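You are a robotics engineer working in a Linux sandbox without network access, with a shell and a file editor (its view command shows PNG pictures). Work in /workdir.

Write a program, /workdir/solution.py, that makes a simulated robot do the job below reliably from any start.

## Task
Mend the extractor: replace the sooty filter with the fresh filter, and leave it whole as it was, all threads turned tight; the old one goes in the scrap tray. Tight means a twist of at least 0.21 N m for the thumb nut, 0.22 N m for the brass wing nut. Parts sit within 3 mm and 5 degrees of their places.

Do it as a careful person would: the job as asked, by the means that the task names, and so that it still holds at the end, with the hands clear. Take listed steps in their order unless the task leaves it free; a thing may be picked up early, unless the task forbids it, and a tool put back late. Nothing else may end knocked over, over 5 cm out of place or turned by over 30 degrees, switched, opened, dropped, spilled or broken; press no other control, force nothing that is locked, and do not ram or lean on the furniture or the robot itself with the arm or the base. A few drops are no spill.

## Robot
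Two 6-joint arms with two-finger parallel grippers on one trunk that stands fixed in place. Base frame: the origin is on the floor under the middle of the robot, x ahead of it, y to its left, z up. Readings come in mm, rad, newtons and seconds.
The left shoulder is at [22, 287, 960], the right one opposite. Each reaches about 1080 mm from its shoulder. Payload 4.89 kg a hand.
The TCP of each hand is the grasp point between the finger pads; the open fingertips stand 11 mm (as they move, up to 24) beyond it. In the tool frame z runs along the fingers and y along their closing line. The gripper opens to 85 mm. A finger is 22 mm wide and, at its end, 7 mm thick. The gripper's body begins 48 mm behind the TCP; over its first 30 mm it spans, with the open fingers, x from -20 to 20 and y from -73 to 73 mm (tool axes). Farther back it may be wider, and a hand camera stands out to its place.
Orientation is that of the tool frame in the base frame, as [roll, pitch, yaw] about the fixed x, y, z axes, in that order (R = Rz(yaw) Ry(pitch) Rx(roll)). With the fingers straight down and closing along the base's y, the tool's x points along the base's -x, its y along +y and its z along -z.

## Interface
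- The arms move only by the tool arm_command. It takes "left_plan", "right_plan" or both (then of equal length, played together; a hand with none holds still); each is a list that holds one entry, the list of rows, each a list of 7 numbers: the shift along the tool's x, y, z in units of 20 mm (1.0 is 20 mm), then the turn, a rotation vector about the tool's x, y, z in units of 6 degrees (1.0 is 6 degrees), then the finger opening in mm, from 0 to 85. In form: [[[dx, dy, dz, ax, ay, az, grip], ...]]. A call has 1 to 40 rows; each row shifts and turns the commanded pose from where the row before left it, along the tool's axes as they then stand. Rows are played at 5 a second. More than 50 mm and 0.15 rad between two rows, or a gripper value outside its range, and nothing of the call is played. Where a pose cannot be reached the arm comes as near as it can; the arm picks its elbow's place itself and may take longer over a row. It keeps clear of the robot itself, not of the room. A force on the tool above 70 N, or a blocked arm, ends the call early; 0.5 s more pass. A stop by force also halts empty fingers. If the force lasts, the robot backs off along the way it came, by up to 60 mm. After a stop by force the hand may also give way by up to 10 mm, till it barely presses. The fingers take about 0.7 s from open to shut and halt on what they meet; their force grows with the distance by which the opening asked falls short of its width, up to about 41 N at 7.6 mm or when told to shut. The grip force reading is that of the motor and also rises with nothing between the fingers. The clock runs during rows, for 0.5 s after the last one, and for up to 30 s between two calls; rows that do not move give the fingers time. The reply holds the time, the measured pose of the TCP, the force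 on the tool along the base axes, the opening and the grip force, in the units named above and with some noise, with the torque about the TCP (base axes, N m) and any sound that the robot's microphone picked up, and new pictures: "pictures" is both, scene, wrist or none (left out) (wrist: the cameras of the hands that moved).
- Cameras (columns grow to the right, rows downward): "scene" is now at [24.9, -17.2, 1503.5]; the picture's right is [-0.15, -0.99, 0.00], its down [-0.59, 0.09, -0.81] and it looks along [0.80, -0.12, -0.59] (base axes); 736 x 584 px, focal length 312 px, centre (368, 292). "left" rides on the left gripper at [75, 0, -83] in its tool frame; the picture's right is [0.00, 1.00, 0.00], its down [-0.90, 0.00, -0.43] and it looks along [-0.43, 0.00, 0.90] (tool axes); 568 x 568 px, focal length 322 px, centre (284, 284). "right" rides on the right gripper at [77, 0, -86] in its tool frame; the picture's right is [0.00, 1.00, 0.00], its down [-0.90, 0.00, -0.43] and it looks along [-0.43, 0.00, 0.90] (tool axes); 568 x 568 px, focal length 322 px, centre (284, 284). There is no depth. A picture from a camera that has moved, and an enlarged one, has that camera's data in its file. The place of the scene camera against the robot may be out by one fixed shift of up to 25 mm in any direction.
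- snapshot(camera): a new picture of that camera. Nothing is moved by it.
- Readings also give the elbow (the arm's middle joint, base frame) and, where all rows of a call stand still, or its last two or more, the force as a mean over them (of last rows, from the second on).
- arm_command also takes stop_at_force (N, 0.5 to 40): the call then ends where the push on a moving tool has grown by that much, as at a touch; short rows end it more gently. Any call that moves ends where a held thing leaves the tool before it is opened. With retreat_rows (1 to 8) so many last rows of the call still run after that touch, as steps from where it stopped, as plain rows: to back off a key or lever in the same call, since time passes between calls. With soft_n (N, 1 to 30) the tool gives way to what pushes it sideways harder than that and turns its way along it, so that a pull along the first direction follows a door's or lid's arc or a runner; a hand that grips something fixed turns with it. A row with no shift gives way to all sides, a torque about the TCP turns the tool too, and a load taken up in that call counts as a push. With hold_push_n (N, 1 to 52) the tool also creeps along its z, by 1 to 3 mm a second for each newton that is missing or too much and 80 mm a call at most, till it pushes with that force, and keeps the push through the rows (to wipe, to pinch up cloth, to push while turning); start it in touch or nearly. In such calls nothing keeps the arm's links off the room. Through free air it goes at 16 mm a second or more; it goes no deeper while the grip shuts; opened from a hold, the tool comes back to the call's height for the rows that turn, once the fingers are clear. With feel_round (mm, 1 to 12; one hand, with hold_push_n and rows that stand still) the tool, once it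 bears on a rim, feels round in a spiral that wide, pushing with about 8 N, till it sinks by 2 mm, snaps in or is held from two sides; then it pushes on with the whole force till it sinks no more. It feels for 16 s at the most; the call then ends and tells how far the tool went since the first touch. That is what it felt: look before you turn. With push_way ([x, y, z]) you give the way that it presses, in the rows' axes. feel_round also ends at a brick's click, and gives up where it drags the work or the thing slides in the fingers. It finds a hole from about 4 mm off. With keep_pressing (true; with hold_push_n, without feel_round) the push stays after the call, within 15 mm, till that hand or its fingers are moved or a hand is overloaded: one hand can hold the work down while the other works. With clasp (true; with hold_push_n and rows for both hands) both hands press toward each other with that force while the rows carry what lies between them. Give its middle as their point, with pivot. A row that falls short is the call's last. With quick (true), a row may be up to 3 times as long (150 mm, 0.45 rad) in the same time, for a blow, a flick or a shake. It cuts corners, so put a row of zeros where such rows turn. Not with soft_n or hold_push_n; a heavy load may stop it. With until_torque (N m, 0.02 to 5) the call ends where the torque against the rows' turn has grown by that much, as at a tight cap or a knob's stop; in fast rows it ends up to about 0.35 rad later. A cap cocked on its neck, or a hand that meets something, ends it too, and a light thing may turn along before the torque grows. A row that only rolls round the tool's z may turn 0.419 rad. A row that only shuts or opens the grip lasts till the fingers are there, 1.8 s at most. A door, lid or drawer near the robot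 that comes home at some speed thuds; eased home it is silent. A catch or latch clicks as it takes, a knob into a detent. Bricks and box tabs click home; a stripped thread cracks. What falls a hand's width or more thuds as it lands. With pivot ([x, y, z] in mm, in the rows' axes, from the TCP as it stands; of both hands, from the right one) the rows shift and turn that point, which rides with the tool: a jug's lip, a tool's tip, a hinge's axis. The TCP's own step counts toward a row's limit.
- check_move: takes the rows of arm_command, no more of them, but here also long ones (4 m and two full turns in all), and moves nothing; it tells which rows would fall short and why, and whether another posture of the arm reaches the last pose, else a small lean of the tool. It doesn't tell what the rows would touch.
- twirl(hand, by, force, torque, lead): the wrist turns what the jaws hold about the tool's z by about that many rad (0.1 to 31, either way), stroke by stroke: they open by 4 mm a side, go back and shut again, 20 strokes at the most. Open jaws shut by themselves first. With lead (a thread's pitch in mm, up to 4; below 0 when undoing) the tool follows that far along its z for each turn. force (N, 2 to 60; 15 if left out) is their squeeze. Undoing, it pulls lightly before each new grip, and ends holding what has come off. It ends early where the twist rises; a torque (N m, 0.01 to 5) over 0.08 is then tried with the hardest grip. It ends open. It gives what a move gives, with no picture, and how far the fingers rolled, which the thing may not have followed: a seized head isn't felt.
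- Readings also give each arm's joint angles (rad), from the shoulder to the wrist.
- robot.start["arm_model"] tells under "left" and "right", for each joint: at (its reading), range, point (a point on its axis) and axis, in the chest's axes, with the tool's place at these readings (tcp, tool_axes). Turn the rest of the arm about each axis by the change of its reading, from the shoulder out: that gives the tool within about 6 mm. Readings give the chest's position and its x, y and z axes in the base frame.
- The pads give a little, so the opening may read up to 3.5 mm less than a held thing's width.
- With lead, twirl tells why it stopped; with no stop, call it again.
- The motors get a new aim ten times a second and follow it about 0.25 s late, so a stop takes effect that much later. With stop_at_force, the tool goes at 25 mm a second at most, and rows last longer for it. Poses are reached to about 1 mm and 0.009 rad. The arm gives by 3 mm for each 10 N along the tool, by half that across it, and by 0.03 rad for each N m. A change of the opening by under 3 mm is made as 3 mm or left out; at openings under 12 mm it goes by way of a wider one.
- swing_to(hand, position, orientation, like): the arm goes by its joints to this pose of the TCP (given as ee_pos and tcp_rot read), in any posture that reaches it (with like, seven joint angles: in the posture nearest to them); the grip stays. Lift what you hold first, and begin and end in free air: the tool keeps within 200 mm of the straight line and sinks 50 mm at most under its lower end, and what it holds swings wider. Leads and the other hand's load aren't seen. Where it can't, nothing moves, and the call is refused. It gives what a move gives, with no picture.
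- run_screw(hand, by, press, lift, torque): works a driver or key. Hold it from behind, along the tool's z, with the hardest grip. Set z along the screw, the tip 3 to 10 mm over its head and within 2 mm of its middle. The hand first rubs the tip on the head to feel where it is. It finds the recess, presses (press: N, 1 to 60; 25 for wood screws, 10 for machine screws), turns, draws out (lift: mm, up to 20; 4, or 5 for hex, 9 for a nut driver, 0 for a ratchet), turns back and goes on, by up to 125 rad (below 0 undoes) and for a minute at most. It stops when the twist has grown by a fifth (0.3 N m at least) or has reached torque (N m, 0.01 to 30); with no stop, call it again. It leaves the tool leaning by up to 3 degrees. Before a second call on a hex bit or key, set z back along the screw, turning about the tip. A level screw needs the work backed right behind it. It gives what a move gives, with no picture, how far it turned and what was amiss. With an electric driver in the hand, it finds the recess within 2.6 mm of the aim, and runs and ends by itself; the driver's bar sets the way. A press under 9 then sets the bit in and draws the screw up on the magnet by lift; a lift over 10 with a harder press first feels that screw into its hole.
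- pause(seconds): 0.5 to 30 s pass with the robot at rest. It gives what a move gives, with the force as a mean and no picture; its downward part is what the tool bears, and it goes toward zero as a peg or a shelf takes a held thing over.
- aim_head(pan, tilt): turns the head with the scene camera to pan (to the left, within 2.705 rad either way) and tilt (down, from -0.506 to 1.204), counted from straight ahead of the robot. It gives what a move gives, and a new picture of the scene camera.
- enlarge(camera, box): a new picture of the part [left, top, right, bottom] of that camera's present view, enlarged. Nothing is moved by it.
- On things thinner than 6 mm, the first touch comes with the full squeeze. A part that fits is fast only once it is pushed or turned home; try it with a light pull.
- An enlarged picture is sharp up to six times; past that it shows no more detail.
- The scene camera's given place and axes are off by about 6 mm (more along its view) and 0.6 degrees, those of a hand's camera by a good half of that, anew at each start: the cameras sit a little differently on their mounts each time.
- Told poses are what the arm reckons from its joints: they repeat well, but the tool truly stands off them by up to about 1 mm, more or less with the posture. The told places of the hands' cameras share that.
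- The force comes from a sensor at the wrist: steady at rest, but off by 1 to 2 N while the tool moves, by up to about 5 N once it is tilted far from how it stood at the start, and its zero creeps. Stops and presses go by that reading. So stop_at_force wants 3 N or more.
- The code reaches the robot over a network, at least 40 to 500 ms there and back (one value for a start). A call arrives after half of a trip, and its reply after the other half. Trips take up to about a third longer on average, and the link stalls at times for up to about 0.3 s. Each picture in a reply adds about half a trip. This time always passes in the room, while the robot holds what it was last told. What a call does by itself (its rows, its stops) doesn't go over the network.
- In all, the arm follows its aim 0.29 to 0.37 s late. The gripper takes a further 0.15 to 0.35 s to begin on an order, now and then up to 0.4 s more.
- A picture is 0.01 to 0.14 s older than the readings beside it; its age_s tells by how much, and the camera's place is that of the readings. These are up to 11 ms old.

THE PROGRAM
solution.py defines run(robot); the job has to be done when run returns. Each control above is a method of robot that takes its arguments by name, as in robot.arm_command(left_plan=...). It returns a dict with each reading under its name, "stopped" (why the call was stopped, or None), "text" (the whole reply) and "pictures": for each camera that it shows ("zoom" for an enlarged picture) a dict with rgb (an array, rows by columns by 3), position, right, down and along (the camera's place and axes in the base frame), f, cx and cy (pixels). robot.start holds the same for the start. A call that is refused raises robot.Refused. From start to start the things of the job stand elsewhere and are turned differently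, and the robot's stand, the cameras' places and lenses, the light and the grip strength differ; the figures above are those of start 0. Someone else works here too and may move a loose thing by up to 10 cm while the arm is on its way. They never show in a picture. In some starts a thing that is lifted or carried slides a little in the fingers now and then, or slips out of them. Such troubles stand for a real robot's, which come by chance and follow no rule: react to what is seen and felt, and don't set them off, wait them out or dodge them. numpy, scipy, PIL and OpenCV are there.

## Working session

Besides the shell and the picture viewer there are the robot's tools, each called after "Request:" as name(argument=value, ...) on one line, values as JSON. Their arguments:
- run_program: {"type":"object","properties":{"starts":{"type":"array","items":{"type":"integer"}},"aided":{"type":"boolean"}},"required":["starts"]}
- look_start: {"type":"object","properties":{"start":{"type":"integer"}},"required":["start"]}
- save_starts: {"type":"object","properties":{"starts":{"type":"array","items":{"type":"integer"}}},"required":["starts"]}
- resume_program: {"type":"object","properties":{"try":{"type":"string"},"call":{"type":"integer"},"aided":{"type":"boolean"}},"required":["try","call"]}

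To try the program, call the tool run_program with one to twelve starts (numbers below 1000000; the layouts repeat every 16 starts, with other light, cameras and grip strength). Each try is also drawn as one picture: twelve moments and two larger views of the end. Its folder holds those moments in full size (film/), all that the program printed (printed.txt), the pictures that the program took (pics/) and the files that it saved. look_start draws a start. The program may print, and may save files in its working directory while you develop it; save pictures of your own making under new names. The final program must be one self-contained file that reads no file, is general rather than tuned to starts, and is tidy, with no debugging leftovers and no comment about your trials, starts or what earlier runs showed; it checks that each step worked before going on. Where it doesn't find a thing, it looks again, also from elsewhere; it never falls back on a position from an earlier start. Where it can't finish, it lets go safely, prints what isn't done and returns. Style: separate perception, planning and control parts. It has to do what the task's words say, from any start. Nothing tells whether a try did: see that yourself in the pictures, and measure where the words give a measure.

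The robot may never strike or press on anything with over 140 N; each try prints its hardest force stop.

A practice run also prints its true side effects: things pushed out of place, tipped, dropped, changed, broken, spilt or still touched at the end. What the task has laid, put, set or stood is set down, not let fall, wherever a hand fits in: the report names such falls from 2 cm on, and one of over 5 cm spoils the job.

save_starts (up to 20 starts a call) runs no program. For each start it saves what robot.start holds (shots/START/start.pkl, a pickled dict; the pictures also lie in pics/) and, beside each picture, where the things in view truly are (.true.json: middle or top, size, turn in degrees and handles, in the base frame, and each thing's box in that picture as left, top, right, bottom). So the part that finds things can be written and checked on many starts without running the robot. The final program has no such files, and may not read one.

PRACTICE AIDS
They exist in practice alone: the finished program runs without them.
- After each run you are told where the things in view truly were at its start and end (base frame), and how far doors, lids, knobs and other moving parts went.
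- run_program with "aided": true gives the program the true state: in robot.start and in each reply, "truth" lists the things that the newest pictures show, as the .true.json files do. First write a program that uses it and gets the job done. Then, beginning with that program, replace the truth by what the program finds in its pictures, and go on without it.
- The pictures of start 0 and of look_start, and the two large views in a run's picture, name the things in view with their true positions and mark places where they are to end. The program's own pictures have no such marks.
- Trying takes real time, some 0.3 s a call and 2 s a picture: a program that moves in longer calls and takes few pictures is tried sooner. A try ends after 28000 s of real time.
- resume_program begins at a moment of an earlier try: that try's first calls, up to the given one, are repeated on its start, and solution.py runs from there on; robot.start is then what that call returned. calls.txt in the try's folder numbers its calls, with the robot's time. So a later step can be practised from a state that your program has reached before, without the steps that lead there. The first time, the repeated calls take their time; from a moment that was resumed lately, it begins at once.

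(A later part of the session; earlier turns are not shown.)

```bash
cd /workdir; ls; wc -l src/*; cat build.sh; cat src/p1_geometry.py
```

```text
__pycache__
build.sh
dev
pics
runs
shots
solution.py
src
start0
  358 src/p1_geometry.py
  330 src/p2_perception.py
  316 src/p3_planning.py
  393 src/p4_control.py
   97 src/p5_job.py
 1494 total
#!/bin/bash
cd /workdir
if [ "$1" = final ]; then cat src/p*.py > solution.py; else cat src/p*.py dev/hooks.py $@ > solution.py; fi
python -m py_compile solution.py && wc -l solution.py
"""Replace the filter of a bench fume extractor with a two-armed robot.

The file has five parts: geometry (poses and models of the things), perception
(poses from pictures), planning (reach, clearance, grasps, routes), control
(arm motions and hand skills) and the job itself. Units are mm, rad, N and N m.
"""
import itertools
from dataclasses import dataclass
from functools import cached_property, lru_cache, reduce

import cv2
import numpy as np
from scipy.spatial.transform import Rotation

# =============================================================================
# Geometry
# =============================================================================

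DEG = np.pi / 180
X, Y, Z = np.eye(3)


class Trouble(Exception):
    """A step did not work out."""


def pose(place=(0, 0, 0), axes=np.eye(3)):
    T = np.eye(4)
    T[:3, :3], T[:3, 3] = axes, place
    return T


def turn(axis, angle):
    return Rotation.from_rotvec(np.asarray(axis, float) * angle).as_matrix()


def upright(place, yaw=0.0):
    return pose(place, turn(Z, yaw))


def inverse(T):
    return pose(-T[:3, :3].T @ T[:3, 3], T[:3, :3].T)


def apply(T, points):
    return np.asarray(points, float) @ T[:3, :3].T + T[:3, 3]


def shifted(T, by):
    return pose(T[:3, 3] + by, T[:3, :3])


def place_of(T):
    return T[:3, 3].copy()


def yaw_of(T):
    return np.arctan2(T[1, 0] - T[0, 1], T[0, 0] + T[1, 1])


def tilt_of(T):
    return np.arccos(np.clip(T[2, 2], -1, 1))


def gap_between(A, B):
    return np.linalg.norm(A[:3, 3] - B[:3, 3])


def swung(T, about, angle):
    """A pose turned about the vertical through a point."""
    return upright(about, angle) @ shifted(T, -np.asarray(about))


def wrap(angle, period=2 * np.pi):
    return (angle + period / 2) % period - period / 2


def spread(start, end, spacing):
    """Points at even spacing on a line, without its ends."""
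    count = max(1, int(round(np.linalg.norm(end - start) / spacing)))
    return start + np.outer((np.arange(count) + 0.5) / count, end - start)


def lines(ends, spacing):
    """Points and tangents on straight edges."""
    runs = [spread(a, b, spacing) for a, b in ends]
    ways = [np.tile((b - a) / np.linalg.norm(b - a), (len(run), 1)) for (a, b), run in zip(ends, runs)]
    return list(zip(runs, ways))


class Frustum:
    """A cylinder or cut cone on the z axis through `at`, with an optional bore."""

    def __init__(self, low, high, radius, top_radius=None, bore=0.0, at=(0, 0)):
        self.low, self.high, self.bore = low, high, bore
        self.radii = (radius, radius if top_radius is None else top_radius)
        self.at = np.array([*at, 0.0])

    def distance(self, points):
        r = np.hypot(points[..., 0] - self.at[0], points[..., 1] - self.at[1])
        z = points[..., 2]
        radial = r - np.interp(z, (self.low, self.high), self.radii)
        if self.bore:
            radial = np.maximum(radial, self.bore - r)
        return np.maximum(radial, np.maximum(self.low - z, z - self.high))

    def ring(self, radius, height, spacing):
        angles = np.linspace(0, 2 * np.pi, max(10, int(2 * np.pi * radius / spacing)), endpoint=False)
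        out = np.c_[np.cos(angles), np.sin(angles), 0 * angles]
        return self.at + radius * out + height * Z, np.cross(Z, out)

    def contours(self, eye, spacing):
        found = [self.ring(r, z, spacing) for r, z in zip(self.radii, (self.low, self.high))]
        if self.bore:
            found += [self.ring(self.bore, z, spacing) for z in (self.low, self.high)]
        ex, ey, ez = eye - self.at
        slope = (self.radii[1] - self.radii[0]) / (self.high - self.low)
        ratio = (self.radii[0] + slope * (ez - self.low)) / max(np.hypot(ex, ey), 1e-6)
        if abs(ratio) < 1:
            for side in (-1, 1):
                out = turn(Z, np.arctan2(ey, ex) + side * np.arccos(ratio))[:, 0]
                ends = [self.at + r * out + z * Z for r, z in zip(self.radii, (self.low, self.high))]
                found += lines([ends], spacing)
        return found

    def skin(self, spacing):
        heights = np.linspace(self.low, self.high, 2 + int((self.high - self.low) / spacing))
        return np.vstack([self.ring(np.interp(z, (self.low, self.high), self.radii), z, spacing)[0] for z in heights])


class Prism:
    """A convex polygon (anticlockwise, in the xy plane of `frame`) drawn out along z."""

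    def __init__(self, corners, low, high, frame=np.eye(4)):
        corners = np.array(corners, float)
        sides = np.roll(corners, -1, 0) - corners
        normals = np.c_[sides[:, 1], -sides[:, 0], 0 * sides[:, 0]] / np.hypot(*sides.T)[:, None]
        self.faces = [apply(frame, np.c_[corners, np.full(len(corners), z)]) for z in (low, high)]
        self.normals = np.vstack([normals, -Z, Z]) @ frame[:3, :3].T
        self.offsets = np.sum(self.normals * np.vstack([self.faces[0], self.faces[0][0], self.faces[1][0]]), 1)

    def distance(self, points):
        return reduce(np.maximum, (points @ normal - offset for normal, offset in zip(self.normals, self.offsets)))

    def contours(self, eye, spacing):
        ends = [pair for face in self.faces for pair in zip(face, np.roll(face, -1, 0))]
        return lines(ends + list(zip(*self.faces)), spacing)

    def skin(self, spacing):
        return np.vstack(self.faces + [points for points, _ in self.contours(None, spacing)])


def box(xs, ys, zs, frame=np.eye(4)):
    (x0, x1), (y0, y1) = sorted(xs), sorted(ys)
    return Prism([(x0, y0), (x1, y0), (x1, y1), (x0, y1)], *zs, frame)


class Shape:
    """A thing's model: a union of simple solids, its main colour, and whether it looks alike all round."""

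    def __init__(self, solids, colour=None, is_round=False):
        self.solids, self.colour, self.is_round = solids, colour, is_round

    def distance(self, points):
        """Signed distance; too small, never too large, near corners."""
        return reduce(np.minimum, (solid.distance(points) for solid in self.solids))

    @cached_property
    def skin(self):
        return np.vstack(self.solid_skins)

    @cached_property
    def solid_skins(self):
        return [solid.skin(7.0) for solid in self.solids]

    @cached_property
    def middle(self):
        return (self.skin.min(0) + self.skin.max(0)) / 2

    @cached_property
    def size(self):
        return np.linalg.norm(self.skin - self.middle, axis=1).max()

    @cached_property
    def core(self):
        """Points well inside the main solid."""
        skin = self.solid_skins[0]
        skin = skin[np.linspace(0, len(skin) - 1, 40).astype(int)]
        return skin.mean(0) + 0.7 * (skin - skin.mean(0))


@dataclass(eq=False)
class Body:
    shape: Shape
    pose: np.ndarray

    def distance(self, points):
        return self.shape.distance(apply(inverse(self.pose), points))

    def nearness(self, coordinates, limit):
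        """The distance, up to a limit, of many points given as arrays of x, y and z."""
        def within(values, skin):
            bounds = zip(values, skin.min(0) - limit, skin.max(0) + limit)
            return np.flatnonzero(reduce(np.logical_and, ((v > low) & (v < high) for v, low, high in bounds)))

        flat = coordinates.reshape(3, -1)
        found = np.full(flat.shape[1], float(limit))
        near = within(flat, apply(self.pose, self.shape.skin))
        local = self.pose[:3, :3].T @ (flat[:, near] - self.pose[:3, 3:])
        for solid, skin in zip(self.shape.solids, self.shape.solid_skins) if len(near) else ():
            nearer = within(local, skin)
            found[near[nearer]] = np.minimum(found[near[nearer]], solid.distance(local[:, nearer].T))
        return found.reshape(coordinates.shape[1:])

    @property
    def middle(self):
        return apply(self.pose, self.shape.middle)


# The extractor's parts. Each origin is the middle of the part's underside.
DECK = 76.0
STUD_OFFSET, STUD_TOP, ROD_TOP = 83.0, DECK + 18, DECK + 115
FLANGE, FILTER_HEIGHT, LID_HEIGHT = 4.0, 85.0, 16.0
PITCH = 1.5
TRAY_FLOOR = 4.0


def threaded_pin(x, top):
    return [Frustum(DECK, top - 1, 4.0, at=(x, 0)), Frustum(top - 1, top, 4.0, 3.0, at=(x, 0))]


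def wing(yaw):
    outline = [(7, 3), (12, 4), (18, 11), (18, 20), (13.3, 21), (6.5, 11)]
    return Prism(outline, -2, 2, pose(axes=turn(Z, yaw) @ turn(X, np.pi / 2)))


CASE = Shape([box((-106.7, 106.7), (-64.2, 64.2), (0.8, DECK - 0.8))], 'teal')
HOUSING = Shape(CASE.solids + threaded_pin(0, ROD_TOP) + threaded_pin(-STUD_OFFSET, STUD_TOP)
                + threaded_pin(STUD_OFFSET, STUD_TOP), 'teal')
FLANGE_HALF = [(97.7, -8), (97.7, 8), (85.5, 18), (20, 53), (-20, 53), (-85.5, 18)]
COWL = Shape([Frustum(FLANGE, 124.3, 43), Frustum(124.3, 144, 43, 25.5), Frustum(144, 172, 25.5),
              Prism(FLANGE_HALF + [(-x, -y) for x, y in FLANGE_HALF], 0, FLANGE)], 'grey')
FILTER = Shape([Frustum(5, 80, 28, bore=17), Frustum(0, 5, 29, bore=17), Frustum(80, 85, 29, bore=17)], 'dark', True)
LID = Shape([Frustum(0, 4, 29, bore=5), Frustum(4, LID_HEIGHT, 14, bore=5)], 'grey', True)
THUMB_NUT = Shape([Frustum(5, 18, 15, bore=4.4), Frustum(0, 5, 9, bore=4.4)], 'dark', True)
WING_NUT = Shape([Frustum(0, 10.5, 8.3, bore=4.4), wing(0), wing(np.pi)], 'brass')
TRAY = Shape([box((-57.5, 57.5), (-67.5, 67.5), (0, TRAY_FLOOR))]
             + [box((s * 54.5, s * 57.5), (-67.5, 67.5), (0, 30)) for s in (-1, 1)]
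             + [box((-57.5, 57.5), (s * 64.5, s * 67.5), (0, 30)) for s in (-1, 1)], 'red')
CLOSED_EXTRACTOR = Shape(CASE.solids + [Frustum(DECK + solid.low, DECK + solid.high, *solid.radii)
                                        for solid in COWL.solids[:3]], 'teal')
# The bench top, and the strip and the wall behind the extractor, which the arms keep out of.
SURROUNDINGS = [Shape([box((-900, 900), (-500, 340), (-60, 0))]), Shape([box((-500, 500), (160, 340), (0, 250))]),
                Shape([box((-900, 900), (340, 400), (-60, 900))])]


@dataclass(frozen=True)
class Kind:
    """How a kind of part is held, and how it sits on the extractor."""
    shape: Shape
    width: float       # between the fingers
    opening: int       # of the fingers before the grip
    floor: float       # height of the fingertips over the part's underside
    rise: float        # lift that frees it from what it sits over
    rim: float         # height over its seat at which it catches when off centre
    lead: float = 0.0  # height over its seat at which a nut rests before it is turned


COWL_KIND = Kind(COWL, 51, 85, 145, 119, STUD_TOP - DECK)
FILTER_KIND = Kind(FILTER, 58, 85, 60, ROD_TOP - DECK, 8)
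LID_KIND = Kind(LID, 28, 54, 6.5, 30, 30)
THUMB_KIND = Kind(THUMB_NUT, 29.5, 46, 4.3, 14, 14, 8)
WING_KIND = Kind(WING_NUT, 16.5, 46, 3, 14, 14, 7.5)


@dataclass(eq=False)
class Part(Body):
    name: str
    kind: Kind
    seat: np.ndarray      # in the housing's frame
    state: str            # 'seated', 'screwed', 'held', 'loose' or 'lost'
    tight_yaw: float = None  # of a wing nut as it was found, against the housing


class World:
    """What the robot knows of the bench and the things on it."""

    def __init__(self, housing_pose):
        def part(name, kind, x, z, state='seated'):
            return Part(kind.shape, housing_pose @ pose((x, 0, z)), name, kind, pose((x, 0, z)), state)

        self.housing = Body(HOUSING, housing_pose)
        self.tray = None
        self.bench = None
        self.wing_nuts = [part(f'{side} wing nut', WING_KIND, x, DECK + FLANGE, 'screwed')
                          for side, x in (('right', STUD_OFFSET), ('left', -STUD_OFFSET))]
        self.cowl = part('cowl', COWL_KIND, 0, DECK)
        self.thumb_nut = part('thumb nut', THUMB_KIND, 0, DECK + FILTER_HEIGHT + LID_HEIGHT, 'screwed')
        self.lid = part('lid', LID_KIND, 0, DECK + FILTER_HEIGHT)
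        self.old_filter = part('sooty filter', FILTER_KIND, 0, DECK)
        self.new_filter = part('fresh filter', FILTER_KIND, 0, DECK, 'lost')
        self.parts = [*self.wing_nuts, self.cowl, self.thumb_nut, self.lid, self.old_filter, self.new_filter]

    def move_housing(self, new_pose):
        change = new_pose @ inverse(self.housing.pose)
        for body in [self.housing] + [part for part in self.parts if part.state in ('seated', 'screwed')]:
            body.pose = change @ body.pose

    def seat_of(self, part):
        return self.housing.pose @ part.seat

    def things(self, but=None):
        standing = [part for part in self.parts if part.state not in ('held', 'lost')]
        return [body for body in (self.housing, self.tray, *standing) if body not in (None, but)]

    def obstacles(self, but=None):
        return self.things(but) + [Body(shape, self.housing.pose) for shape in SURROUNDINGS]


def fingertip(opening):
    """How far the fingertips stand beyond the TCP."""
    return np.sqrt(57.4 ** 2 - (opening / 2 - 5.5) ** 2) - 32.9


def pads(opening):
    tip = fingertip(opening)
    return [box((-11, 11), (s * opening / 2, s * (opening / 2 + 7.5)), (tip - 37.5, tip)) for s in (-1, 1)]


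def link(start, end, half_width):
    """A finger link between two (y, z) joints."""
    way = np.subtract(end, start)
    frame = pose((0, *start), turn(X, np.arctan2(-way[0], way[1])))
    return box((-half_width, half_width), (-6.5, 6.5), (-6, np.linalg.norm(way) + 6), frame)


@lru_cache(maxsize=None)
def hand_shape(opening):
    """The gripper with its camera, in the tool frame."""
    tip = fingertip(opening)
    y, z = opening / 2 + 7.7, tip - 44.6
    swing = np.arctan2(37, 43.9) - np.arctan2(y - 13.2, z + 77.5)
    knuckle_y = 30.6 + 31.5 * np.cos(swing) + 4.1 * np.sin(swing)
    knuckle_z = -80 + 31.5 * np.sin(swing) - 4.1 * np.cos(swing)
    solids = pads(opening)
    for s in (-1, 1):
        solids += [box((-11, 11), (s * y, s * (y + 6.5)), (tip - 45, tip - 8)),
                   link((s * 13.2, -77.5), (s * y, z), 19.5),
                   link((s * knuckle_y, knuckle_z), (s * (y + 18), z - 5), 13.5)]
    camera = pose((78, 0, -90), turn(Y, -25.6 * DEG))
    return Shape(solids + [Frustum(-200, -90, 38.5), box((-30, 30), (-30, 30), (-90, -60)),
                           box((-53, -31), (-16, 16), (-113, -75)), box((-15, 15), (-15, 15), (-15, 15), camera)])


RESTING_HAND = Shape([Frustum(-300, 25, 95)])
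PAD_FACE = [(10.8, -27.5), (10.8, 4.3), (9.9, 7.2), (5.8, 9.3), (-5.8, 9.3), (-9.9, 7.2), (-10.8, 4.3), (-10.8, -27.5)]
OPEN_PADS = Shape([Prism(PAD_FACE, *sorted((s * inner, s * outer)), pose(axes=turn(X, np.pi / 2)))
                   for s in (-1, 1) for inner, outer in ((42.4, 43.8), (43.8, 49.0))])
```

```bash
cd /workdir; cat src/p2_perception.py
```

```text
# =============================================================================
# Perception
# =============================================================================

class View:
    """A picture with its camera, and the hand that may hide things in it."""

    def __init__(self, picture, camera=None, hand=None):
        self.rgb = np.asarray(picture['rgb'])
        self.camera = camera_of(picture) if camera is None else camera
        self.focal, self.centre = picture['f'], np.array([picture['cx'], picture['cy']], float)
        self.extent = np.array(self.rgb.shape[1::-1])
        self.hand = hand

    @property
    def eye(self):
        return self.camera[:3, 3]

    def project(self, points):
        """Pixel coordinates, and the size of a pixel at each point."""
        local = apply(inverse(self.camera), points)
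        depth = np.maximum(local[..., 2:], 1.0)
        return self.centre + self.focal * local[..., :2] / depth, depth[..., 0] / self.focal

    def shows(self, pixels, border=3):
        return np.all((pixels > border) & (pixels < self.extent - border), -1)

    def at_height(self, pixel, height):
        ray = self.camera[:3, :3] @ np.append((np.asarray(pixel) - self.centre) / self.focal, 1)
        return self.eye + ray * (height - self.eye[2]) / ray[2]

    @cached_property
    def tones(self):
        return cv2.GaussianBlur(np.log(self.rgb.astype(np.float32) + 15), (0, 0), 1.0)

    @cached_property
    def colours(self):
        """For each colour name, how much each pixel is of that colour (0 to 1)."""
        red, green, blue = cv2.split(np.log(cv2.GaussianBlur(self.rgb.astype(np.float32), (0, 0), 1.2) + 4))
        warmth = red - blue
        woody = (warmth > 0.1) & (warmth < 0.55) & (green > np.log(100)) & (red > green)
        wood_warmth, wood_tone = (np.median(warmth[woody]), np.median(green[woody])) if woody.any() else (0.25, 5.2)

        def above(value, level, width):
            return np.clip((value - level) / width + 0.5, 0, 1)

        found = {'teal': above(green - red, 0.18, 0.12) * above(green - blue, -0.22, 0.1),
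                 'red': above(red - green, 0.5, 0.2) * above(blue - green, -0.45, 0.2),
                 'brass': above(green - blue, 0.45, 0.2),
                 'dark': above(wood_tone - green, 0.6, 0.3)}
        plain = (1 - found['teal']) * (1 - found['red']) * (1 - found['brass'])
        found['grey'] = plain * above(wood_warmth - warmth, 0.12, 0.08) * above(green, wood_tone - 1.2, 0.3)
        found['wood'] = plain * (1 - found['dark']) * above(warmth, wood_warmth - 0.12, 0.08)
        found['dark'] = plain * found['dark']
        return found

    def colour_at(self, name, points):
        pixels, _ = self.project(points)
        return pick(self.colours[name], pixels)

    def edge_maps(self, shrink):
        """Edge strength (0 to 1) for eight directions of the normal, in a shrunk picture."""
        size = np.maximum((self.extent / shrink).astype(int), 8)
        small = cv2.resize(self.tones, tuple(size), interpolation=cv2.INTER_AREA)
        gx, gy = (cv2.Sobel(small, cv2.CV_32F, *order) / 8 for order in ((1, 0), (0, 1)))
        slopes = [np.abs(gx * np.cos(a) + gy * np.sin(a)).max(2) for a in np.arange(8) * np.pi / 8]
        across = [np.maximum(slopes[k] - slopes[(k + 4) % 8], 0) for k in range(8)]
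        return np.array([cv2.GaussianBlur(s / (s + 0.04), (0, 0), 0.8) for s in across]), size / self.extent


def camera_of(picture):
    left, _, right = np.linalg.svd(np.column_stack([picture[key] for key in ('right', 'down', 'along')]))
    return pose(picture['position'], left @ right)


def pick(image, pixels, *layer):
    """The image's values at pixels; 0 outside it."""
    columns, rows = np.moveaxis(np.floor(pixels).astype(int), -1, 0)
    height, width = image.shape[-2:]
    inside = (columns >= 0) & (columns < width) & (rows >= 0) & (rows < height)
    return inside * image[(*layer, rows.clip(0, height - 1), columns.clip(0, width - 1))]


SIGHT_STEPS = 0.6 * 1.2 ** np.arange(34)


def outline(body, view, others=()):
    """The contour points of a body that the view can show, and their tangents, in the body's frame."""
    eye = apply(inverse(body.pose), view.eye)
    spacing = np.clip(body.shape.size / 14, 1.2, 4.0)
    points, tangents = map(np.vstack, zip(*(c for solid in body.shape.solids for c in solid.contours(eye, spacing))))
    rays = (eye - points) / np.linalg.norm(eye - points, axis=1)[:, None]
    keep = view.shows(view.project(apply(body.pose, points))[0]) & (np.abs(np.sum(rays * tangents, 1)) < 0.95)
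    points, tangents, rays = points[keep], tangents[keep], rays[keep]
    steps = np.minimum(SIGHT_STEPS, np.linalg.norm(eye - body.shape.middle) - 45)
    sight = points[:, None] + rays[:, None] * steps[:, None]
    seen = body.shape.distance(sight).min(1, initial=1) > -0.1
    for other in [*others, *([view.hand] if view.hand else [])]:
        seen[seen] = other.distance(apply(body.pose, sight[seen, 4:])).min(1, initial=1) > -0.1
    return points[seen], tangents[seen]


def picture_normals(view, points, tangents):
    pixels, grain = view.project(points)
    way = view.project(points + 0.1 * tangents)[0] - pixels
    return pixels, np.c_[-way[:, 1], way[:, 0]] / np.hypot(*way.T)[:, None], grain


def nearest_edges(view, pixels, normals, reach):
    """For each contour pixel the offset along its normal of the likeliest edge, and that edge's strength."""
    offsets = np.arange(-int(reach.max()) - 3, int(reach.max()) + 4)
    profile = 0
    for aside in (-2, 0, 2):
        spots = pixels[:, None] - 0.5 + offsets[:, None] * normals[:, None] + aside * (normals[:, ::-1] * (-1, 1))[:, None]
        profile = profile + cv2.remap(view.tones, spots.astype(np.float32), None, cv2.INTER_LINEAR,
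                                      borderMode=cv2.BORDER_REPLICATE) / 3
    slope = np.linalg.norm(profile[:, 2:] - profile[:, :-2], axis=2) / 2
    before, here, after = slope[:, :-2], slope[:, 1:-1], slope[:, 2:]
    spot = offsets[2:-2] + 0.5 * (after - before) / np.maximum(2 * here - before - after, 1e-6)
    strength = np.where((here >= before) & (here > after), here ** 2 / (here ** 2 + 0.025 ** 2), 0)
    best = np.argmax(strength * np.exp(-2 * np.minimum((spot / reach[:, None]) ** 2, 50)), 1)[:, None]
    return np.take_along_axis(spot, best, 1)[:, 0], np.take_along_axis(strength, best, 1)[:, 0]


@dataclass
class Sighting:
    pose: np.ndarray
    support: float


def fit(body, views, doubt, others=(), reach=2.5, start=None):
    """Move a body until its contours lie on the pictures' edges.

    `doubt` is the uncertainty of the body's given pose: three shifts and three
    turns about its middle, along its own axes. `reach` is the first search width.
    """
    doubt, middle = np.asarray(doubt, float), body.shape.middle
    T = body.pose if start is None else start
    support = 0.0
    for round_ in range(9):
        if round_ % 4 == 0:
            outlines = [outline(Body(body.shape, T), view, others) for view in views]
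        rows, misses, weights, hits = [], [], [], []
        for view, (points, tangents) in zip(views, outlines):
            if len(points) < 8:
                continue
            world = apply(T, points)
            pixels, normals, grain = picture_normals(view, world, tangents @ T[:3, :3].T)
            noise = np.hypot(0.15, 0.5 * grain)
            width = np.maximum(reach * 0.65 ** round_, 3 * noise)
            offset, strength = nearest_edges(view, pixels, normals, width / grain)
            miss = offset * grain
            across = np.column_stack([np.sum((view.project(world + 0.1 * axis)[0] - pixels) * normals, 1)
                                      for axis in T[:3, :3].T]) * grain[:, None] / 0.1
            agreement = strength * np.maximum(1 - (miss / width) ** 2, 0) ** 2
            rows.append(np.c_[across, np.cross(points - middle, across)])
            misses.append(miss)
            weights.append(agreement / noise ** 2 * min(1, 30 / len(points)))
            hits.append(agreement)
        if not rows:
            return Sighting(T, 0.0)
        J, miss, weight = np.vstack(rows) * doubt, np.concatenate(misses), np.concatenate(weights)
        away = inverse(body.pose) @ T
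        drift = np.r_[apply(away, middle) - middle, Rotation.from_matrix(away[:3, :3]).as_rotvec()]
        step = doubt * np.linalg.solve(J.T @ (J * weight[:, None]) + np.eye(6),
                                       J.T @ (weight * miss) - drift / np.where(doubt > 0, doubt, np.inf))
        T = T @ pose(middle + step[:3], turn(step[3:], 1)) @ pose(-middle)
        support = np.concatenate(hits).mean()
    return Sighting(T, support)


def disc(radius, spacing):
    ticks = np.arange(-int(radius / spacing), int(radius / spacing) + 1) * spacing
    xs, ys = np.meshgrid(ticks, ticks)
    inside = np.hypot(xs, ys) <= radius
    return np.c_[xs[inside], ys[inside], 0 * xs[inside]]


def peaks(scores, places, apart, count):
    """Indices of the best scores whose places lie apart."""
    scores, found = scores.copy(), []
    while len(found) < count and scores.max() > -np.inf:
        found.append(int(np.argmax(scores)))
        scores[np.linalg.norm(places - places[found[-1]], axis=1) < apart] = -np.inf
    return found


def colour_spots(body, view, radius, count=4):
    """Poses within a radius at which the view has the body's colour, and less of it all round."""
    shifts = disc(radius, max(body.shape.size / 8, radius / 60))
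    core = apply(body.pose, body.shape.core)
    ring = Frustum(0, 1, 1, at=body.middle[:2]).ring(1.6 * body.shape.size, body.middle[2], body.shape.size / 2)[0]
    inside, around = (view.colour_at(body.shape.colour, points + shifts[:, None]).mean(1) for points in (core, ring))
    best = peaks(inside - 0.5 * around, shifts, body.shape.size * 0.7, count)
    return [shifted(body.pose, shifts[k]) for k in best if inside[k] > 0.4]


def search(shape, guesses, view, radius, doubt, others=()):
    """The best sighting of a shape within a radius, sideways, of one of the guessed poses."""
    spacing = max(radius / 10, 0.5)
    shifts = disc(radius, spacing)
    maps, scale = view.edge_maps(max(1.0, spacing / view.project(apply(guesses[0], shape.middle))[1] / 1.5))
    scores, poses = [], []
    for guess in guesses:
        points, tangents = outline(Body(shape, guess), view, others)
        if len(points) < 8:
            continue
        world = apply(guess, points)
        _, normals, _ = picture_normals(view, world, tangents @ guess[:3, :3].T)
        layer = np.round(np.arctan2(normals[:, 1], normals[:, 0]) / (np.pi / 8)).astype(int) % 8
        score = pick(maps, view.project(world + shifts[:, None])[0] * scale, layer).mean(1)
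        for k in peaks(score, shifts, 3 * spacing, 2):
            scores.append(score[k])
            poses.append(shifted(guess, shifts[k]))
    found = [fit(Body(shape, poses[k]), [view], doubt, others, max(2.0, 2 * spacing)) for k in np.argsort(scores)[::-1][:3]]
    return max(found, key=lambda sighting: sighting.support, default=Sighting(guesses[0], 0.0))


SURE = 0.5
STANDING = (5, 5, 1, 0, 0, 0.1)


class Camera:
    """The scene camera or, with an arm, that hand's camera. `shift` corrects its told place."""

    def __init__(self, robot, arm=None):
        self.robot, self.arm = robot, arm
        self.name = arm.side if arm else 'scene'
        self.lens = robot.start['pictures'][self.name]
        self.mount = inverse(self.carrier) @ camera_of(self.lens)
        self.shift = np.zeros(3)

    @property
    def carrier(self):
        return self.arm.pose if self.arm else np.eye(4)

    def view(self, place=None, radius=None):
        """A new picture; of a place, enlarged as far as the radius around it allows."""
        window = (0, 0, 0, 0)
        if place is not None:
            whole = View(self.lens, self.carrier @ shifted(self.mount, self.shift))
            pixel, grain = whole.project(place)
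            half = np.clip(radius / grain, whole.extent.min() / 14, whole.extent.min() / 2)
            pixel = np.clip(pixel, half, whole.extent - half)
            window = [int(edge) for edge in (*(pixel - half), *(pixel + half))]
        if any(window):
            picture = self.robot.enlarge(camera=self.name, box=window)['pictures']['zoom']
        else:
            picture = self.robot.snapshot(camera=self.name)['pictures'][self.name]
        carrier = camera_of(picture) @ inverse(self.mount)
        hand = Body(hand_shape(round(self.arm.width)), carrier) if self.arm else None
        return View(picture, carrier @ shifted(self.mount, self.shift), hand)

    def aim(self, place):
        """Turn the head towards a place."""
        ray = place - place_of(self.mount)
        reply = self.robot.aim_head(pan=np.arctan2(ray[1], ray[0]), tilt=np.arctan2(-ray[2], np.hypot(*ray[:2])))
        self.mount = camera_of(reply['pictures'][self.name])

    def calibrate(self):
        """Measure a hand camera's place against the open finger pads."""
        self.shift = np.zeros(3)
        view = self.view(apply(self.arm.pose, -8 * Z), 75)
        tool = view.hand.pose
        view.camera, view.hand = inverse(tool) @ view.camera, Body(Shape(view.hand.shape.solids[2:8]), np.eye(4))
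        found = search(OPEN_PADS, [pose(z * Z) for z in np.arange(-16.5, 17, 1.5)], view, 10, (3, 3, 3, 0, 0, 0))
        if found.support > 0.65:
            self.shift = -place_of(found.pose)
        return found.support > 0.65


def turnings(shape, T):
    """A pose in all the turns that look different."""
    count = 1 if shape.is_round else 12 if shape.size < 30 else 18
    return [swung(T, place_of(T), angle) for angle in wrap(np.arange(count) * np.pi / count, np.pi)]


def look_at(camera, body, others, radius=10):
    """Where a standing thing is, if it is near its known place."""
    view = camera.view(body.middle, body.shape.size + radius)
    guesses = turnings(body.shape, body.pose) if body.shape.size < 30 else [body.pose]
    found = search(body.shape, guesses, view, radius, STANDING, others)
    return found.pose if found.support > SURE else None


def hunt(camera, body, others, radius, depths=(0,)):
    """Where a standing thing is, within a wide radius. `depths` are heights to try besides its known one."""
    shape = body.shape
    doubt = np.add(STANDING, (0, 0, np.ptp(depths) / 5, 0, 0, 0)) * (3, 3, 1, 1, 1, 1)
    spots = [Body(shape, T) for T in colour_spots(body, camera.view(), radius)]
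    best = Sighting(None, SURE)
    for spot in [spot for spot in spots if all(other.distance(spot.middle) > 0 for other in others)][:3]:
        view = camera.view(spot.middle, 1.8 * shape.size)
        ray = (view.eye - spot.middle) / (view.eye - spot.middle)[2]
        guesses = [T for depth in depths for T in turnings(shape, shifted(spot.pose, depth * ray))]
        found = search(shape, guesses, view, max(20, 0.4 * shape.size), doubt, others)
        best = max(best, found, key=lambda sighting: sighting.support)
        if best.support > SURE + 0.15:
            break
    return best.pose


def look_at_load(camera, load):
    """How a held part sits in the tool frame."""
    view = camera.view(apply(camera.arm.pose, load.middle), load.shape.size + 10)
    expected = view.hand.pose @ load.pose
    guesses = [shifted(expected, z * Z) for z in (0, -3, 3, -6)]
    found = search(load.shape, guesses, view, 6, (3, 3, 3, 0.02, 0.02, 0 if load.shape.is_round else 0.1))
    return inverse(view.hand.pose) @ found.pose if found.support > SURE - 0.1 else None


class Bench:
    """A map of the bare bench top around a frame that lies on it."""
    CELL, SPAN = 5.0, 500

    def __init__(self, view, frame):
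        self.frame = frame
        xs, ys = np.meshgrid(*[np.arange(-self.SPAN, self.SPAN, self.CELL) + self.CELL / 2] * 2)
        bare = (view.colour_at('wood', apply(frame, np.dstack([xs, ys, 0 * xs]))) > 0.5).astype(np.uint8)
        bare = cv2.morphologyEx(bare, cv2.MORPH_OPEN, np.ones((2, 2)))
        _, patches = cv2.connectedComponents(cv2.morphologyEx(bare, cv2.MORPH_CLOSE, np.ones((4, 4))))
        beside = patches[(np.hypot(xs, ys) < 180) & (patches > 0)]
        top = np.isin(patches, np.flatnonzero(np.bincount(beside, minlength=1) > 50))
        self.rooms = cv2.distanceTransform(top.astype(np.uint8), cv2.DIST_L2, 5) * self.CELL

    def room_at(self, points):
        """The distance from points to the nearest edge or thing."""
        return pick(self.rooms, (apply(inverse(self.frame), points)[..., :2] + self.SPAN) / self.CELL)
```

```bash
cd /workdir; cat src/p3_planning.py
```

```text
# =============================================================================
# Planning
# =============================================================================

SIDES = {'left': 1, 'right': -1}
UPPER_ARM, FOREARM, WRIST_LINK, HAND_LENGTH, WRIST_OFFSET, LINK_RADIUS = 425, 392, 100, 242, 134, 60
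BACK_OFF = 50
HEADROOM = 14
LEANS = np.array([0, 8, 15, 22, 30, -20, -30, -42, -55, -63]) * DEG


def tool_axes(head, lean=0.0):
    """Fingers down, the camera towards `head`, and the hand leaning by `lean` to the camera's side."""
    return turn(Z, head) @ np.diag([1.0, -1.0, -1.0]) @ turn(Y, -lean)


def head_of(tool):
    return np.arctan2(tool[0, 1], -tool[1, 1])


def arm_base(side):
    return np.array([60.0, 420.0 * SIDES[side], 960.0])


def home(side):
    return pose((350, 450 * SIDES[side], 1260), tool_axes(np.pi))


def backed(tool, distance=BACK_OFF):
    return tool @ pose(-distance * Z)


def grip_on(kind, lean):
    """The tool's pose in the frame of a held part, with the camera over the part's x axis."""
    axes, low_side = tool_axes(0, lean), 1 if lean >= 0 else -1
    corner = (low_side * min(11 * np.cos(lean), 3 / max(np.tan(abs(lean)), 0.01)), 0, kind.floor)
    return pose(corner - axes @ (11 * low_side, 0, fingertip(kind.width)), axes)


def postures(side, tools, least_bend=0.3):
    """For tool poses: how awkward the arm is there (infinite out of reach), and points along its links."""
    along = tools[:, :3, 2]
    wrist = tools[:, :3, 3] - HAND_LENGTH * along - arm_base(side)
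    far = np.maximum(np.hypot(wrist[:, 0], wrist[:, 1]), WRIST_OFFSET)
    azimuth = np.arctan2(wrist[:, 1], wrist[:, 0]) + SIDES[side] * np.arcsin(WRIST_OFFSET / far)
    out = np.c_[np.cos(azimuth), np.sin(azimuth), 0 * azimuth]
    normal = np.cross(Z, out)
    across = np.cross(along, normal)
    sine = np.linalg.norm(across, axis=1)
    across /= np.maximum(sine, 1e-9)[:, None]
    joint = wrist - WRIST_LINK * across
    ahead, up = np.sum(joint * out, 1), joint[:, 2]
    bend = np.arccos(np.clip((ahead ** 2 + up ** 2 - UPPER_ARM ** 2 - FOREARM ** 2) / (2 * UPPER_ARM * FOREARM), -1, 1))
    shoulder = np.arctan2(ahead, up) - np.arctan2(FOREARM * np.sin(bend), UPPER_ARM + FOREARM * np.cos(bend))
    roll = np.arccos(np.clip(-np.sum(across * tools[:, :3, 0], 1), -1, 1))
    reachable = (far > 230) & (bend > least_bend) & (bend < 2.6) & (sine > 0.3) & (roll < 3.05 - least_bend / 3)
    elbow = UPPER_ARM * (np.sin(shoulder)[:, None] * out + np.cos(shoulder)[:, None] * Z)
    forearm_end = joint + SIDES[side] * WRIST_OFFSET * normal
    links = [wrist, joint] + [forearm_end + share * (elbow - forearm_end) for share in (0, 0.2, 0.4, 0.6, 0.8, 1)]
    strain = 0.3 * roll + 1.5 * np.maximum(0.8 - bend, 0)
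    return np.where(reachable, strain, np.inf), np.stack(links, 1) + arm_base(side)


def clearances(bodies, side, tools, opening, limit, load=None, gripping=False, least_bend=0.3):
    """For tool poses the least gap, up to a limit, between the arm and the bodies; minus infinity out of reach.

    When `gripping`, the fingertips may come six times nearer than the rest.
    """
    strain, links = postures(side, tools, least_bend)
    gaps, inside = np.full(len(tools), -np.inf), np.isfinite(strain)
    points = hand_shape(opening).skin
    weights = np.where(gripping & (points[:, 2] > fingertip(opening) - 14), 6.0, 1.0)
    if load:
        points = np.vstack([points, apply(load.pose, load.shape.skin)])
        weights = np.r_[weights, np.ones(len(load.shape.skin))]
    bodies = [*bodies, Body(RESTING_HAND, home(next(other for other in SIDES if other != side)))]
    if inside.any():
        points = tools[inside, :3].transpose(1, 0, 2) @ np.c_[points, np.ones(len(points))].T
        hand_gaps = reduce(np.minimum, (body.nearness(points, limit) for body in bodies)) * weights
        link_gaps = reduce(np.minimum, (body.distance(links[inside]) for body in bodies)) - LINK_RADIUS
        gaps[inside] = np.minimum(hand_gaps.min(1), link_gaps.min(1))
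    return gaps


def line(start, end, step=30.0, turn_step=0.12, long_way=False):
    """Tool poses in even steps after `start` up to `end`."""
    heads = head_of(start), head_of(end)
    swing = wrap(heads[1] - heads[0])
    swing -= long_way * 2 * np.pi * np.sign(swing)
    first, last = (turn(Z, -head) @ T[:3, :3] for head, T in zip(heads, (start, end)))
    lean = Rotation.from_matrix(last @ first.T).as_rotvec()
    count = int(max(gap_between(start, end) / step, np.linalg.norm(lean + swing * Z) / turn_step)) + 1
    return [pose(start[:3, 3] + share * (end[:3, 3] - start[:3, 3]),
                 turn(Z, heads[0] + share * swing) @ turn(lean, share) @ first)
            for share in np.arange(1, count + 1) / count]


def plan_route(bodies, side, start, end, opening, load=None):
    """Tool poses that lead from start to end, clear of the bodies: straight, or up, across and down."""
    def raised(T, height, pull):
        inward = (arm_base(side) - T[:3, 3]) * (1, 1, 0)
        return shifted(T, (height - T[2, 3]) * Z + pull * inward / np.linalg.norm(inward))

    def gaps_at(tools):
        return clearances(bodies, side, np.array(tools), opening, 22, load, least_bend=0.12)

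    def is_clear(first, last, long_way):
        key = (first.tobytes(), last.tobytes(), long_way)
        if key not in checked:
            tools = np.array(line(first, last, 15, 0.06, long_way))
            wanted = np.full(len(tools), 20.0)
            for T, gap in zip((start, end), end_gaps):
                wanted = np.minimum(wanted, gap - 2 + 0.15 * np.linalg.norm(tools[:, :3, 3] - T[:3, 3], axis=1))
            checked[key] = np.isfinite(postures(side, tools, 0.12)[0]).all() and np.all(gaps_at(tools) >= wanted)
        return checked[key]

    checked, end_gaps = {}, np.maximum(gaps_at([start, end]), 0)
    top = max(start[2, 3], end[2, 3])
    routes = [[start, end]] + [[start, raised(start, top + lift, pulls[0]), raised(end, top + lift, pulls[1]), end]
                               for lift in (0, 40, 80, 130, 190, 260)
                               for pulls in itertools.product((0, 70, 160), repeat=2)]
    routes.sort(key=lambda corners: sum(map(gap_between, corners, corners[1:])))
    for long_way, corners in itertools.product((False, True), routes):
        legs = [(a, b, long_way and k == len(corners) // 2 - 1) for k, (a, b) in enumerate(zip(corners, corners[1:]))]
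        if all(is_clear(*leg) for leg in legs):
            return [T for a, b, long in legs for T in line(a, b, long_way=long) + [b]]
    raise Trouble(f'the {side} hand has no clear way')


def viewpoints(world, side, place, distance):
    """Tool poses that show a place to the hand's camera, easiest first."""
    seen_at = np.array([76, 0, -84]) + distance * turn(Y, -20 * DEG)[:, 2]
    options = [(head, lean) for lean in np.array([0, 15, 30]) * DEG for head in np.arange(12) * np.pi / 6]
    tools = np.array([pose(place, tool_axes(*option)) @ pose(-seen_at) for option in options])
    cost = postures(side, tools)[0] + np.abs(options)[:, 1]
    clear = clearances(world.obstacles(), side, tools, 85, 30) >= 30
    return [tools[k] for k in np.argsort(cost) if clear[k]]


def lift_of(part, on_seat):
    """How far a part is raised before it travels."""
    return HEADROOM + (part.kind.rise if on_seat else 30)


def first_usable(world, side, part, tools, cost, lift, margin, tries=60):
    """Yield the indices, cheapest first, of tool poses at which a part can be gripped, let go and lifted."""
    bodies, kind = world.obstacles(but=part), part.kind
    lifted = tools + (pose(lift * Z) - np.eye(4))
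    cost = cost + np.max([postures(side, T)[0] for T in (tools, backed(tools), lifted)], 0)
    for k in np.argsort(cost)[:min(tries, np.isfinite(cost).sum())]:
        shut = np.array([tools[k], (tools[k] + lifted[k]) / 2, lifted[k]])
        opened = np.array([backed(tools[k], distance) for distance in (0, BACK_OFF / 2, BACK_OFF)])
        if all(clearances(bodies, side, T, opening, margin, gripping=True).min() >= margin
               for T, opening in ((opened, kind.opening), (shut, round(kind.width)))):
            yield k, cost[k]


@dataclass
class Goals:
    """Poses in which a part may be left, with a cost for each."""
    poses: np.ndarray
    costs: np.ndarray
    on_seat: bool = False


def all_round(T, count=24):
    return [T @ upright((0, 0, 0), angle) for angle in np.arange(count) * 2 * np.pi / count]


def seat_goals(world, part):
    seat = world.seat_of(part)
    poses = [seat] if part.kind is COWL_KIND else all_round(seat)
    return Goals(np.array(poses), np.zeros(len(poses)), True)


def tray_goals(world):
    return Goals(np.array(all_round(shifted(world.tray.pose, TRAY_FLOOR * Z))), np.zeros(24))


def parking_goals(world, part, reserved=()):
    """Places on the bare bench, well away from its edge and from other things."""
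    frame, shape = world.bench.frame, part.shape
    foot = shape.skin[shape.skin[:, 2] < 12]
    foot = foot[::max(1, len(foot) // 40)] * (1, 1, 0) + 8 * Z
    places = disc(420, 20)
    places = places[(places[:, 1] < 40) & (world.bench.room_at(apply(frame, places)) > 45)]
    large, found = shape.size > 60, []
    for yaw in np.array([-45, 0, 45, 90]) * DEG if large else (0,):
        points = apply(frame, places[:, None] + foot @ turn(Z, yaw).T)
        room = world.bench.room_at(points).min(1)
        gaps = np.array([body.distance(points).min(1) for body in [*world.things(but=part), *reserved]])
        from_filter = np.linalg.norm(apply(frame, places) - place_of(world.new_filter.pose), axis=1)
        cost = (np.linalg.norm(places, axis=1) / 600 - np.minimum(room, 55) / 40 - np.minimum(gaps.min(0), 70) / 40
                - np.minimum(from_filter, 300 if large else 150) / 100)
        found += [(cost[k], frame @ upright(places[k], yaw)) for k in np.flatnonzero((room > 20) & (gaps.min(0) > 25))]
    found = sorted(found, key=lambda option: option[0])[:40]
    options = [(cost, T) for cost, spot in found for T in all_round(spot, 2 if large else 12)]
    if not options:
        raise Trouble(f'there is no room on the bench for the {part.name}')
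    return Goals(np.array([T for _, T in options]), np.array([cost for cost, _ in options]))


def plan_placing(world, side, part, in_hand, goals, margins=(10, 4)):
    """The best goal for a part that is held so, or None."""
    tools, lift = goals.poses @ inverse(in_hand), lift_of(part, goals.on_seat)
    for margin in margins:
        for k, _ in first_usable(world, side, part, tools, goals.costs, lift, margin):
            return goals.poses[k]
    return None


def plan_grasp(world, part, goals):
    """The arm and the tool pose with which a part is best taken to one of the goals."""
    turns = [0, np.pi] if part.kind is WING_KIND else np.arange(24) * np.pi / 12
    options = [(angle, lean) for lean in LEANS for angle in turns]
    tools = np.array([part.pose @ upright((0, 0, 0), angle) @ grip_on(part.kind, lean) for angle, lean in options])
    itself = [Body(part.shape, part.pose)]
    for margin in (10, 4):
        found = []
        for side in SIDES:
            cost = 1.5 * np.abs(options)[:, 1]
            for k, strain in first_usable(world, side, part, tools, cost, lift_of(part, part.state == 'seated'), margin, 150):
                if (clearances(itself, side, tools[k:k + 1], part.kind.opening, 4, gripping=True)[0] >= 4 and
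                        plan_placing(world, side, part, inverse(tools[k]) @ part.pose, goals, [margin]) is not None):
                    found.append((strain, side, tools[k]))
                    break
        if found:
            return min(found, key=lambda option: option[0])[1:]
    return None


# How far a wing nut's wings lead the fingers' closing line: with the pads flat on the hub they
# have play between the first two angles; beyond the last two the shutting fingers push them on to it.
HUB_DRIVE, HUB_PLAY, TIP_LEAST, TIP_MOST = 68 * DEG, 110 * DEG, -14 * DEG, 35 * DEG


@dataclass
class Window:
    """The range of headings in which a hand can turn a nut. `way` is 1 to undo it and -1 to do it up."""
    side: str
    grip: np.ndarray
    way: int
    start: float
    width: float
    entry: float = 0.0

    def tool(self, place, angle):
        """The tool's pose on a nut, at an angle from the window's start."""
        return upright(place, self.start + self.way * angle) @ self.grip

    def wing_angle(self, yaw):
        return (self.way * (yaw - self.start - np.pi / 2) - TIP_LEAST) % np.pi + TIP_LEAST

    def hold(self, yaw):
        """How well (above 0) the hand can put a firm twist on wings that stand so."""
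        angle = self.wing_angle(yaw)
        return max(min(a - TIP_LEAST - 3 * DEG, HUB_DRIVE + self.width - 6 * DEG - a) for a in (angle, angle + np.pi))

    def stroke(self, yaw, near_seat):
        """First and last angle of the next stroke on a wing nut, and where its wings will then be."""
        angle = self.wing_angle(yaw)
        if angle < TIP_MOST and near_seat and angle + np.pi - HUB_PLAY < self.width - 20 * DEG:
            angle += np.pi
        if angle >= TIP_MOST:
            first, last = min(max(angle - HUB_PLAY, 0), self.width), self.width
            lead = max(angle - first, HUB_DRIVE)
        else:
            first = max(angle - 10 * DEG, 0)
            lead = angle - first
            last = min(self.width, 28 * DEG) if near_seat and lead < 4 * DEG else self.width
        return first, last, yaw + self.way * (last + lead - angle)


def longest_run(flags):
    """Start and length of the longest run of true flags round a circle."""
    best, length = (0, 0), 0
    for k, flag in enumerate(np.r_[flags, flags]):
        length = length + 1 if flag else 0
        best = max(best, (k + 1 - length, min(length, len(flags))), key=lambda run: run[1])
    return best


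def plan_window(world, nut, way, firm_yaws=()):
    """The best window in which to turn a nut; a wing nut must take a firm twist at the given yaws."""
    bodies, step = world.obstacles(but=nut), 2 * DEG
    seat = place_of(nut.pose) * (1, 1, 0) + world.seat_of(nut)[2, 3] * Z
    enough = 114 * DEG if nut.kind is WING_KIND else np.pi
    best, best_worth = None, -np.inf
    for lean, side in itertools.product(sorted(LEANS, key=abs), SIDES):
        if enough - 0.3 * abs(lean) < best_worth:
            continue
        grip = grip_on(nut.kind, lean)
        tools = np.array(all_round(pose(seat), 180)) @ grip
        strain = postures(side, tools + (pose((nut.kind.lead + 4) * Z) - np.eye(4)), 0.22)[0]
        usable = np.isfinite(strain)
        for opening in (nut.kind.opening, round(nut.kind.width)):
            usable[usable] = clearances(bodies, side, tools[usable], opening, 3, gripping=True, least_bend=0.22) >= 3
        first, count = longest_run(usable)
        kept = min(count, round(enough / step) + 1)
        if kept < 20:
            continue
        run = min(((k + np.arange(kept)) % 180 for k in range(first, first + count - kept + 1)),
                  key=lambda indices: strain[indices].max())[::way]
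        window = Window(side, grip, way, run[0] * step, (kept - 1) * step)
        hold = min((window.hold(yaw) for yaw in firm_yaws), default=1)
        worth = window.width - 0.3 * abs(lean) - 0.1 * strain[run].max() + 3 * min(hold - 8 * DEG, 0)
        if hold > 0 and worth > best_worth:
            for k, _ in first_usable(world, side, nut, tools[run], np.abs(np.arange(kept) - kept / 2) * step,
                                     lift_of(nut, True), 4):
                best, best_worth, window.entry = window, worth, k * step
                break
    if best is None:
        raise Trouble(f'no hand can turn the {nut.name}')
    return best
```

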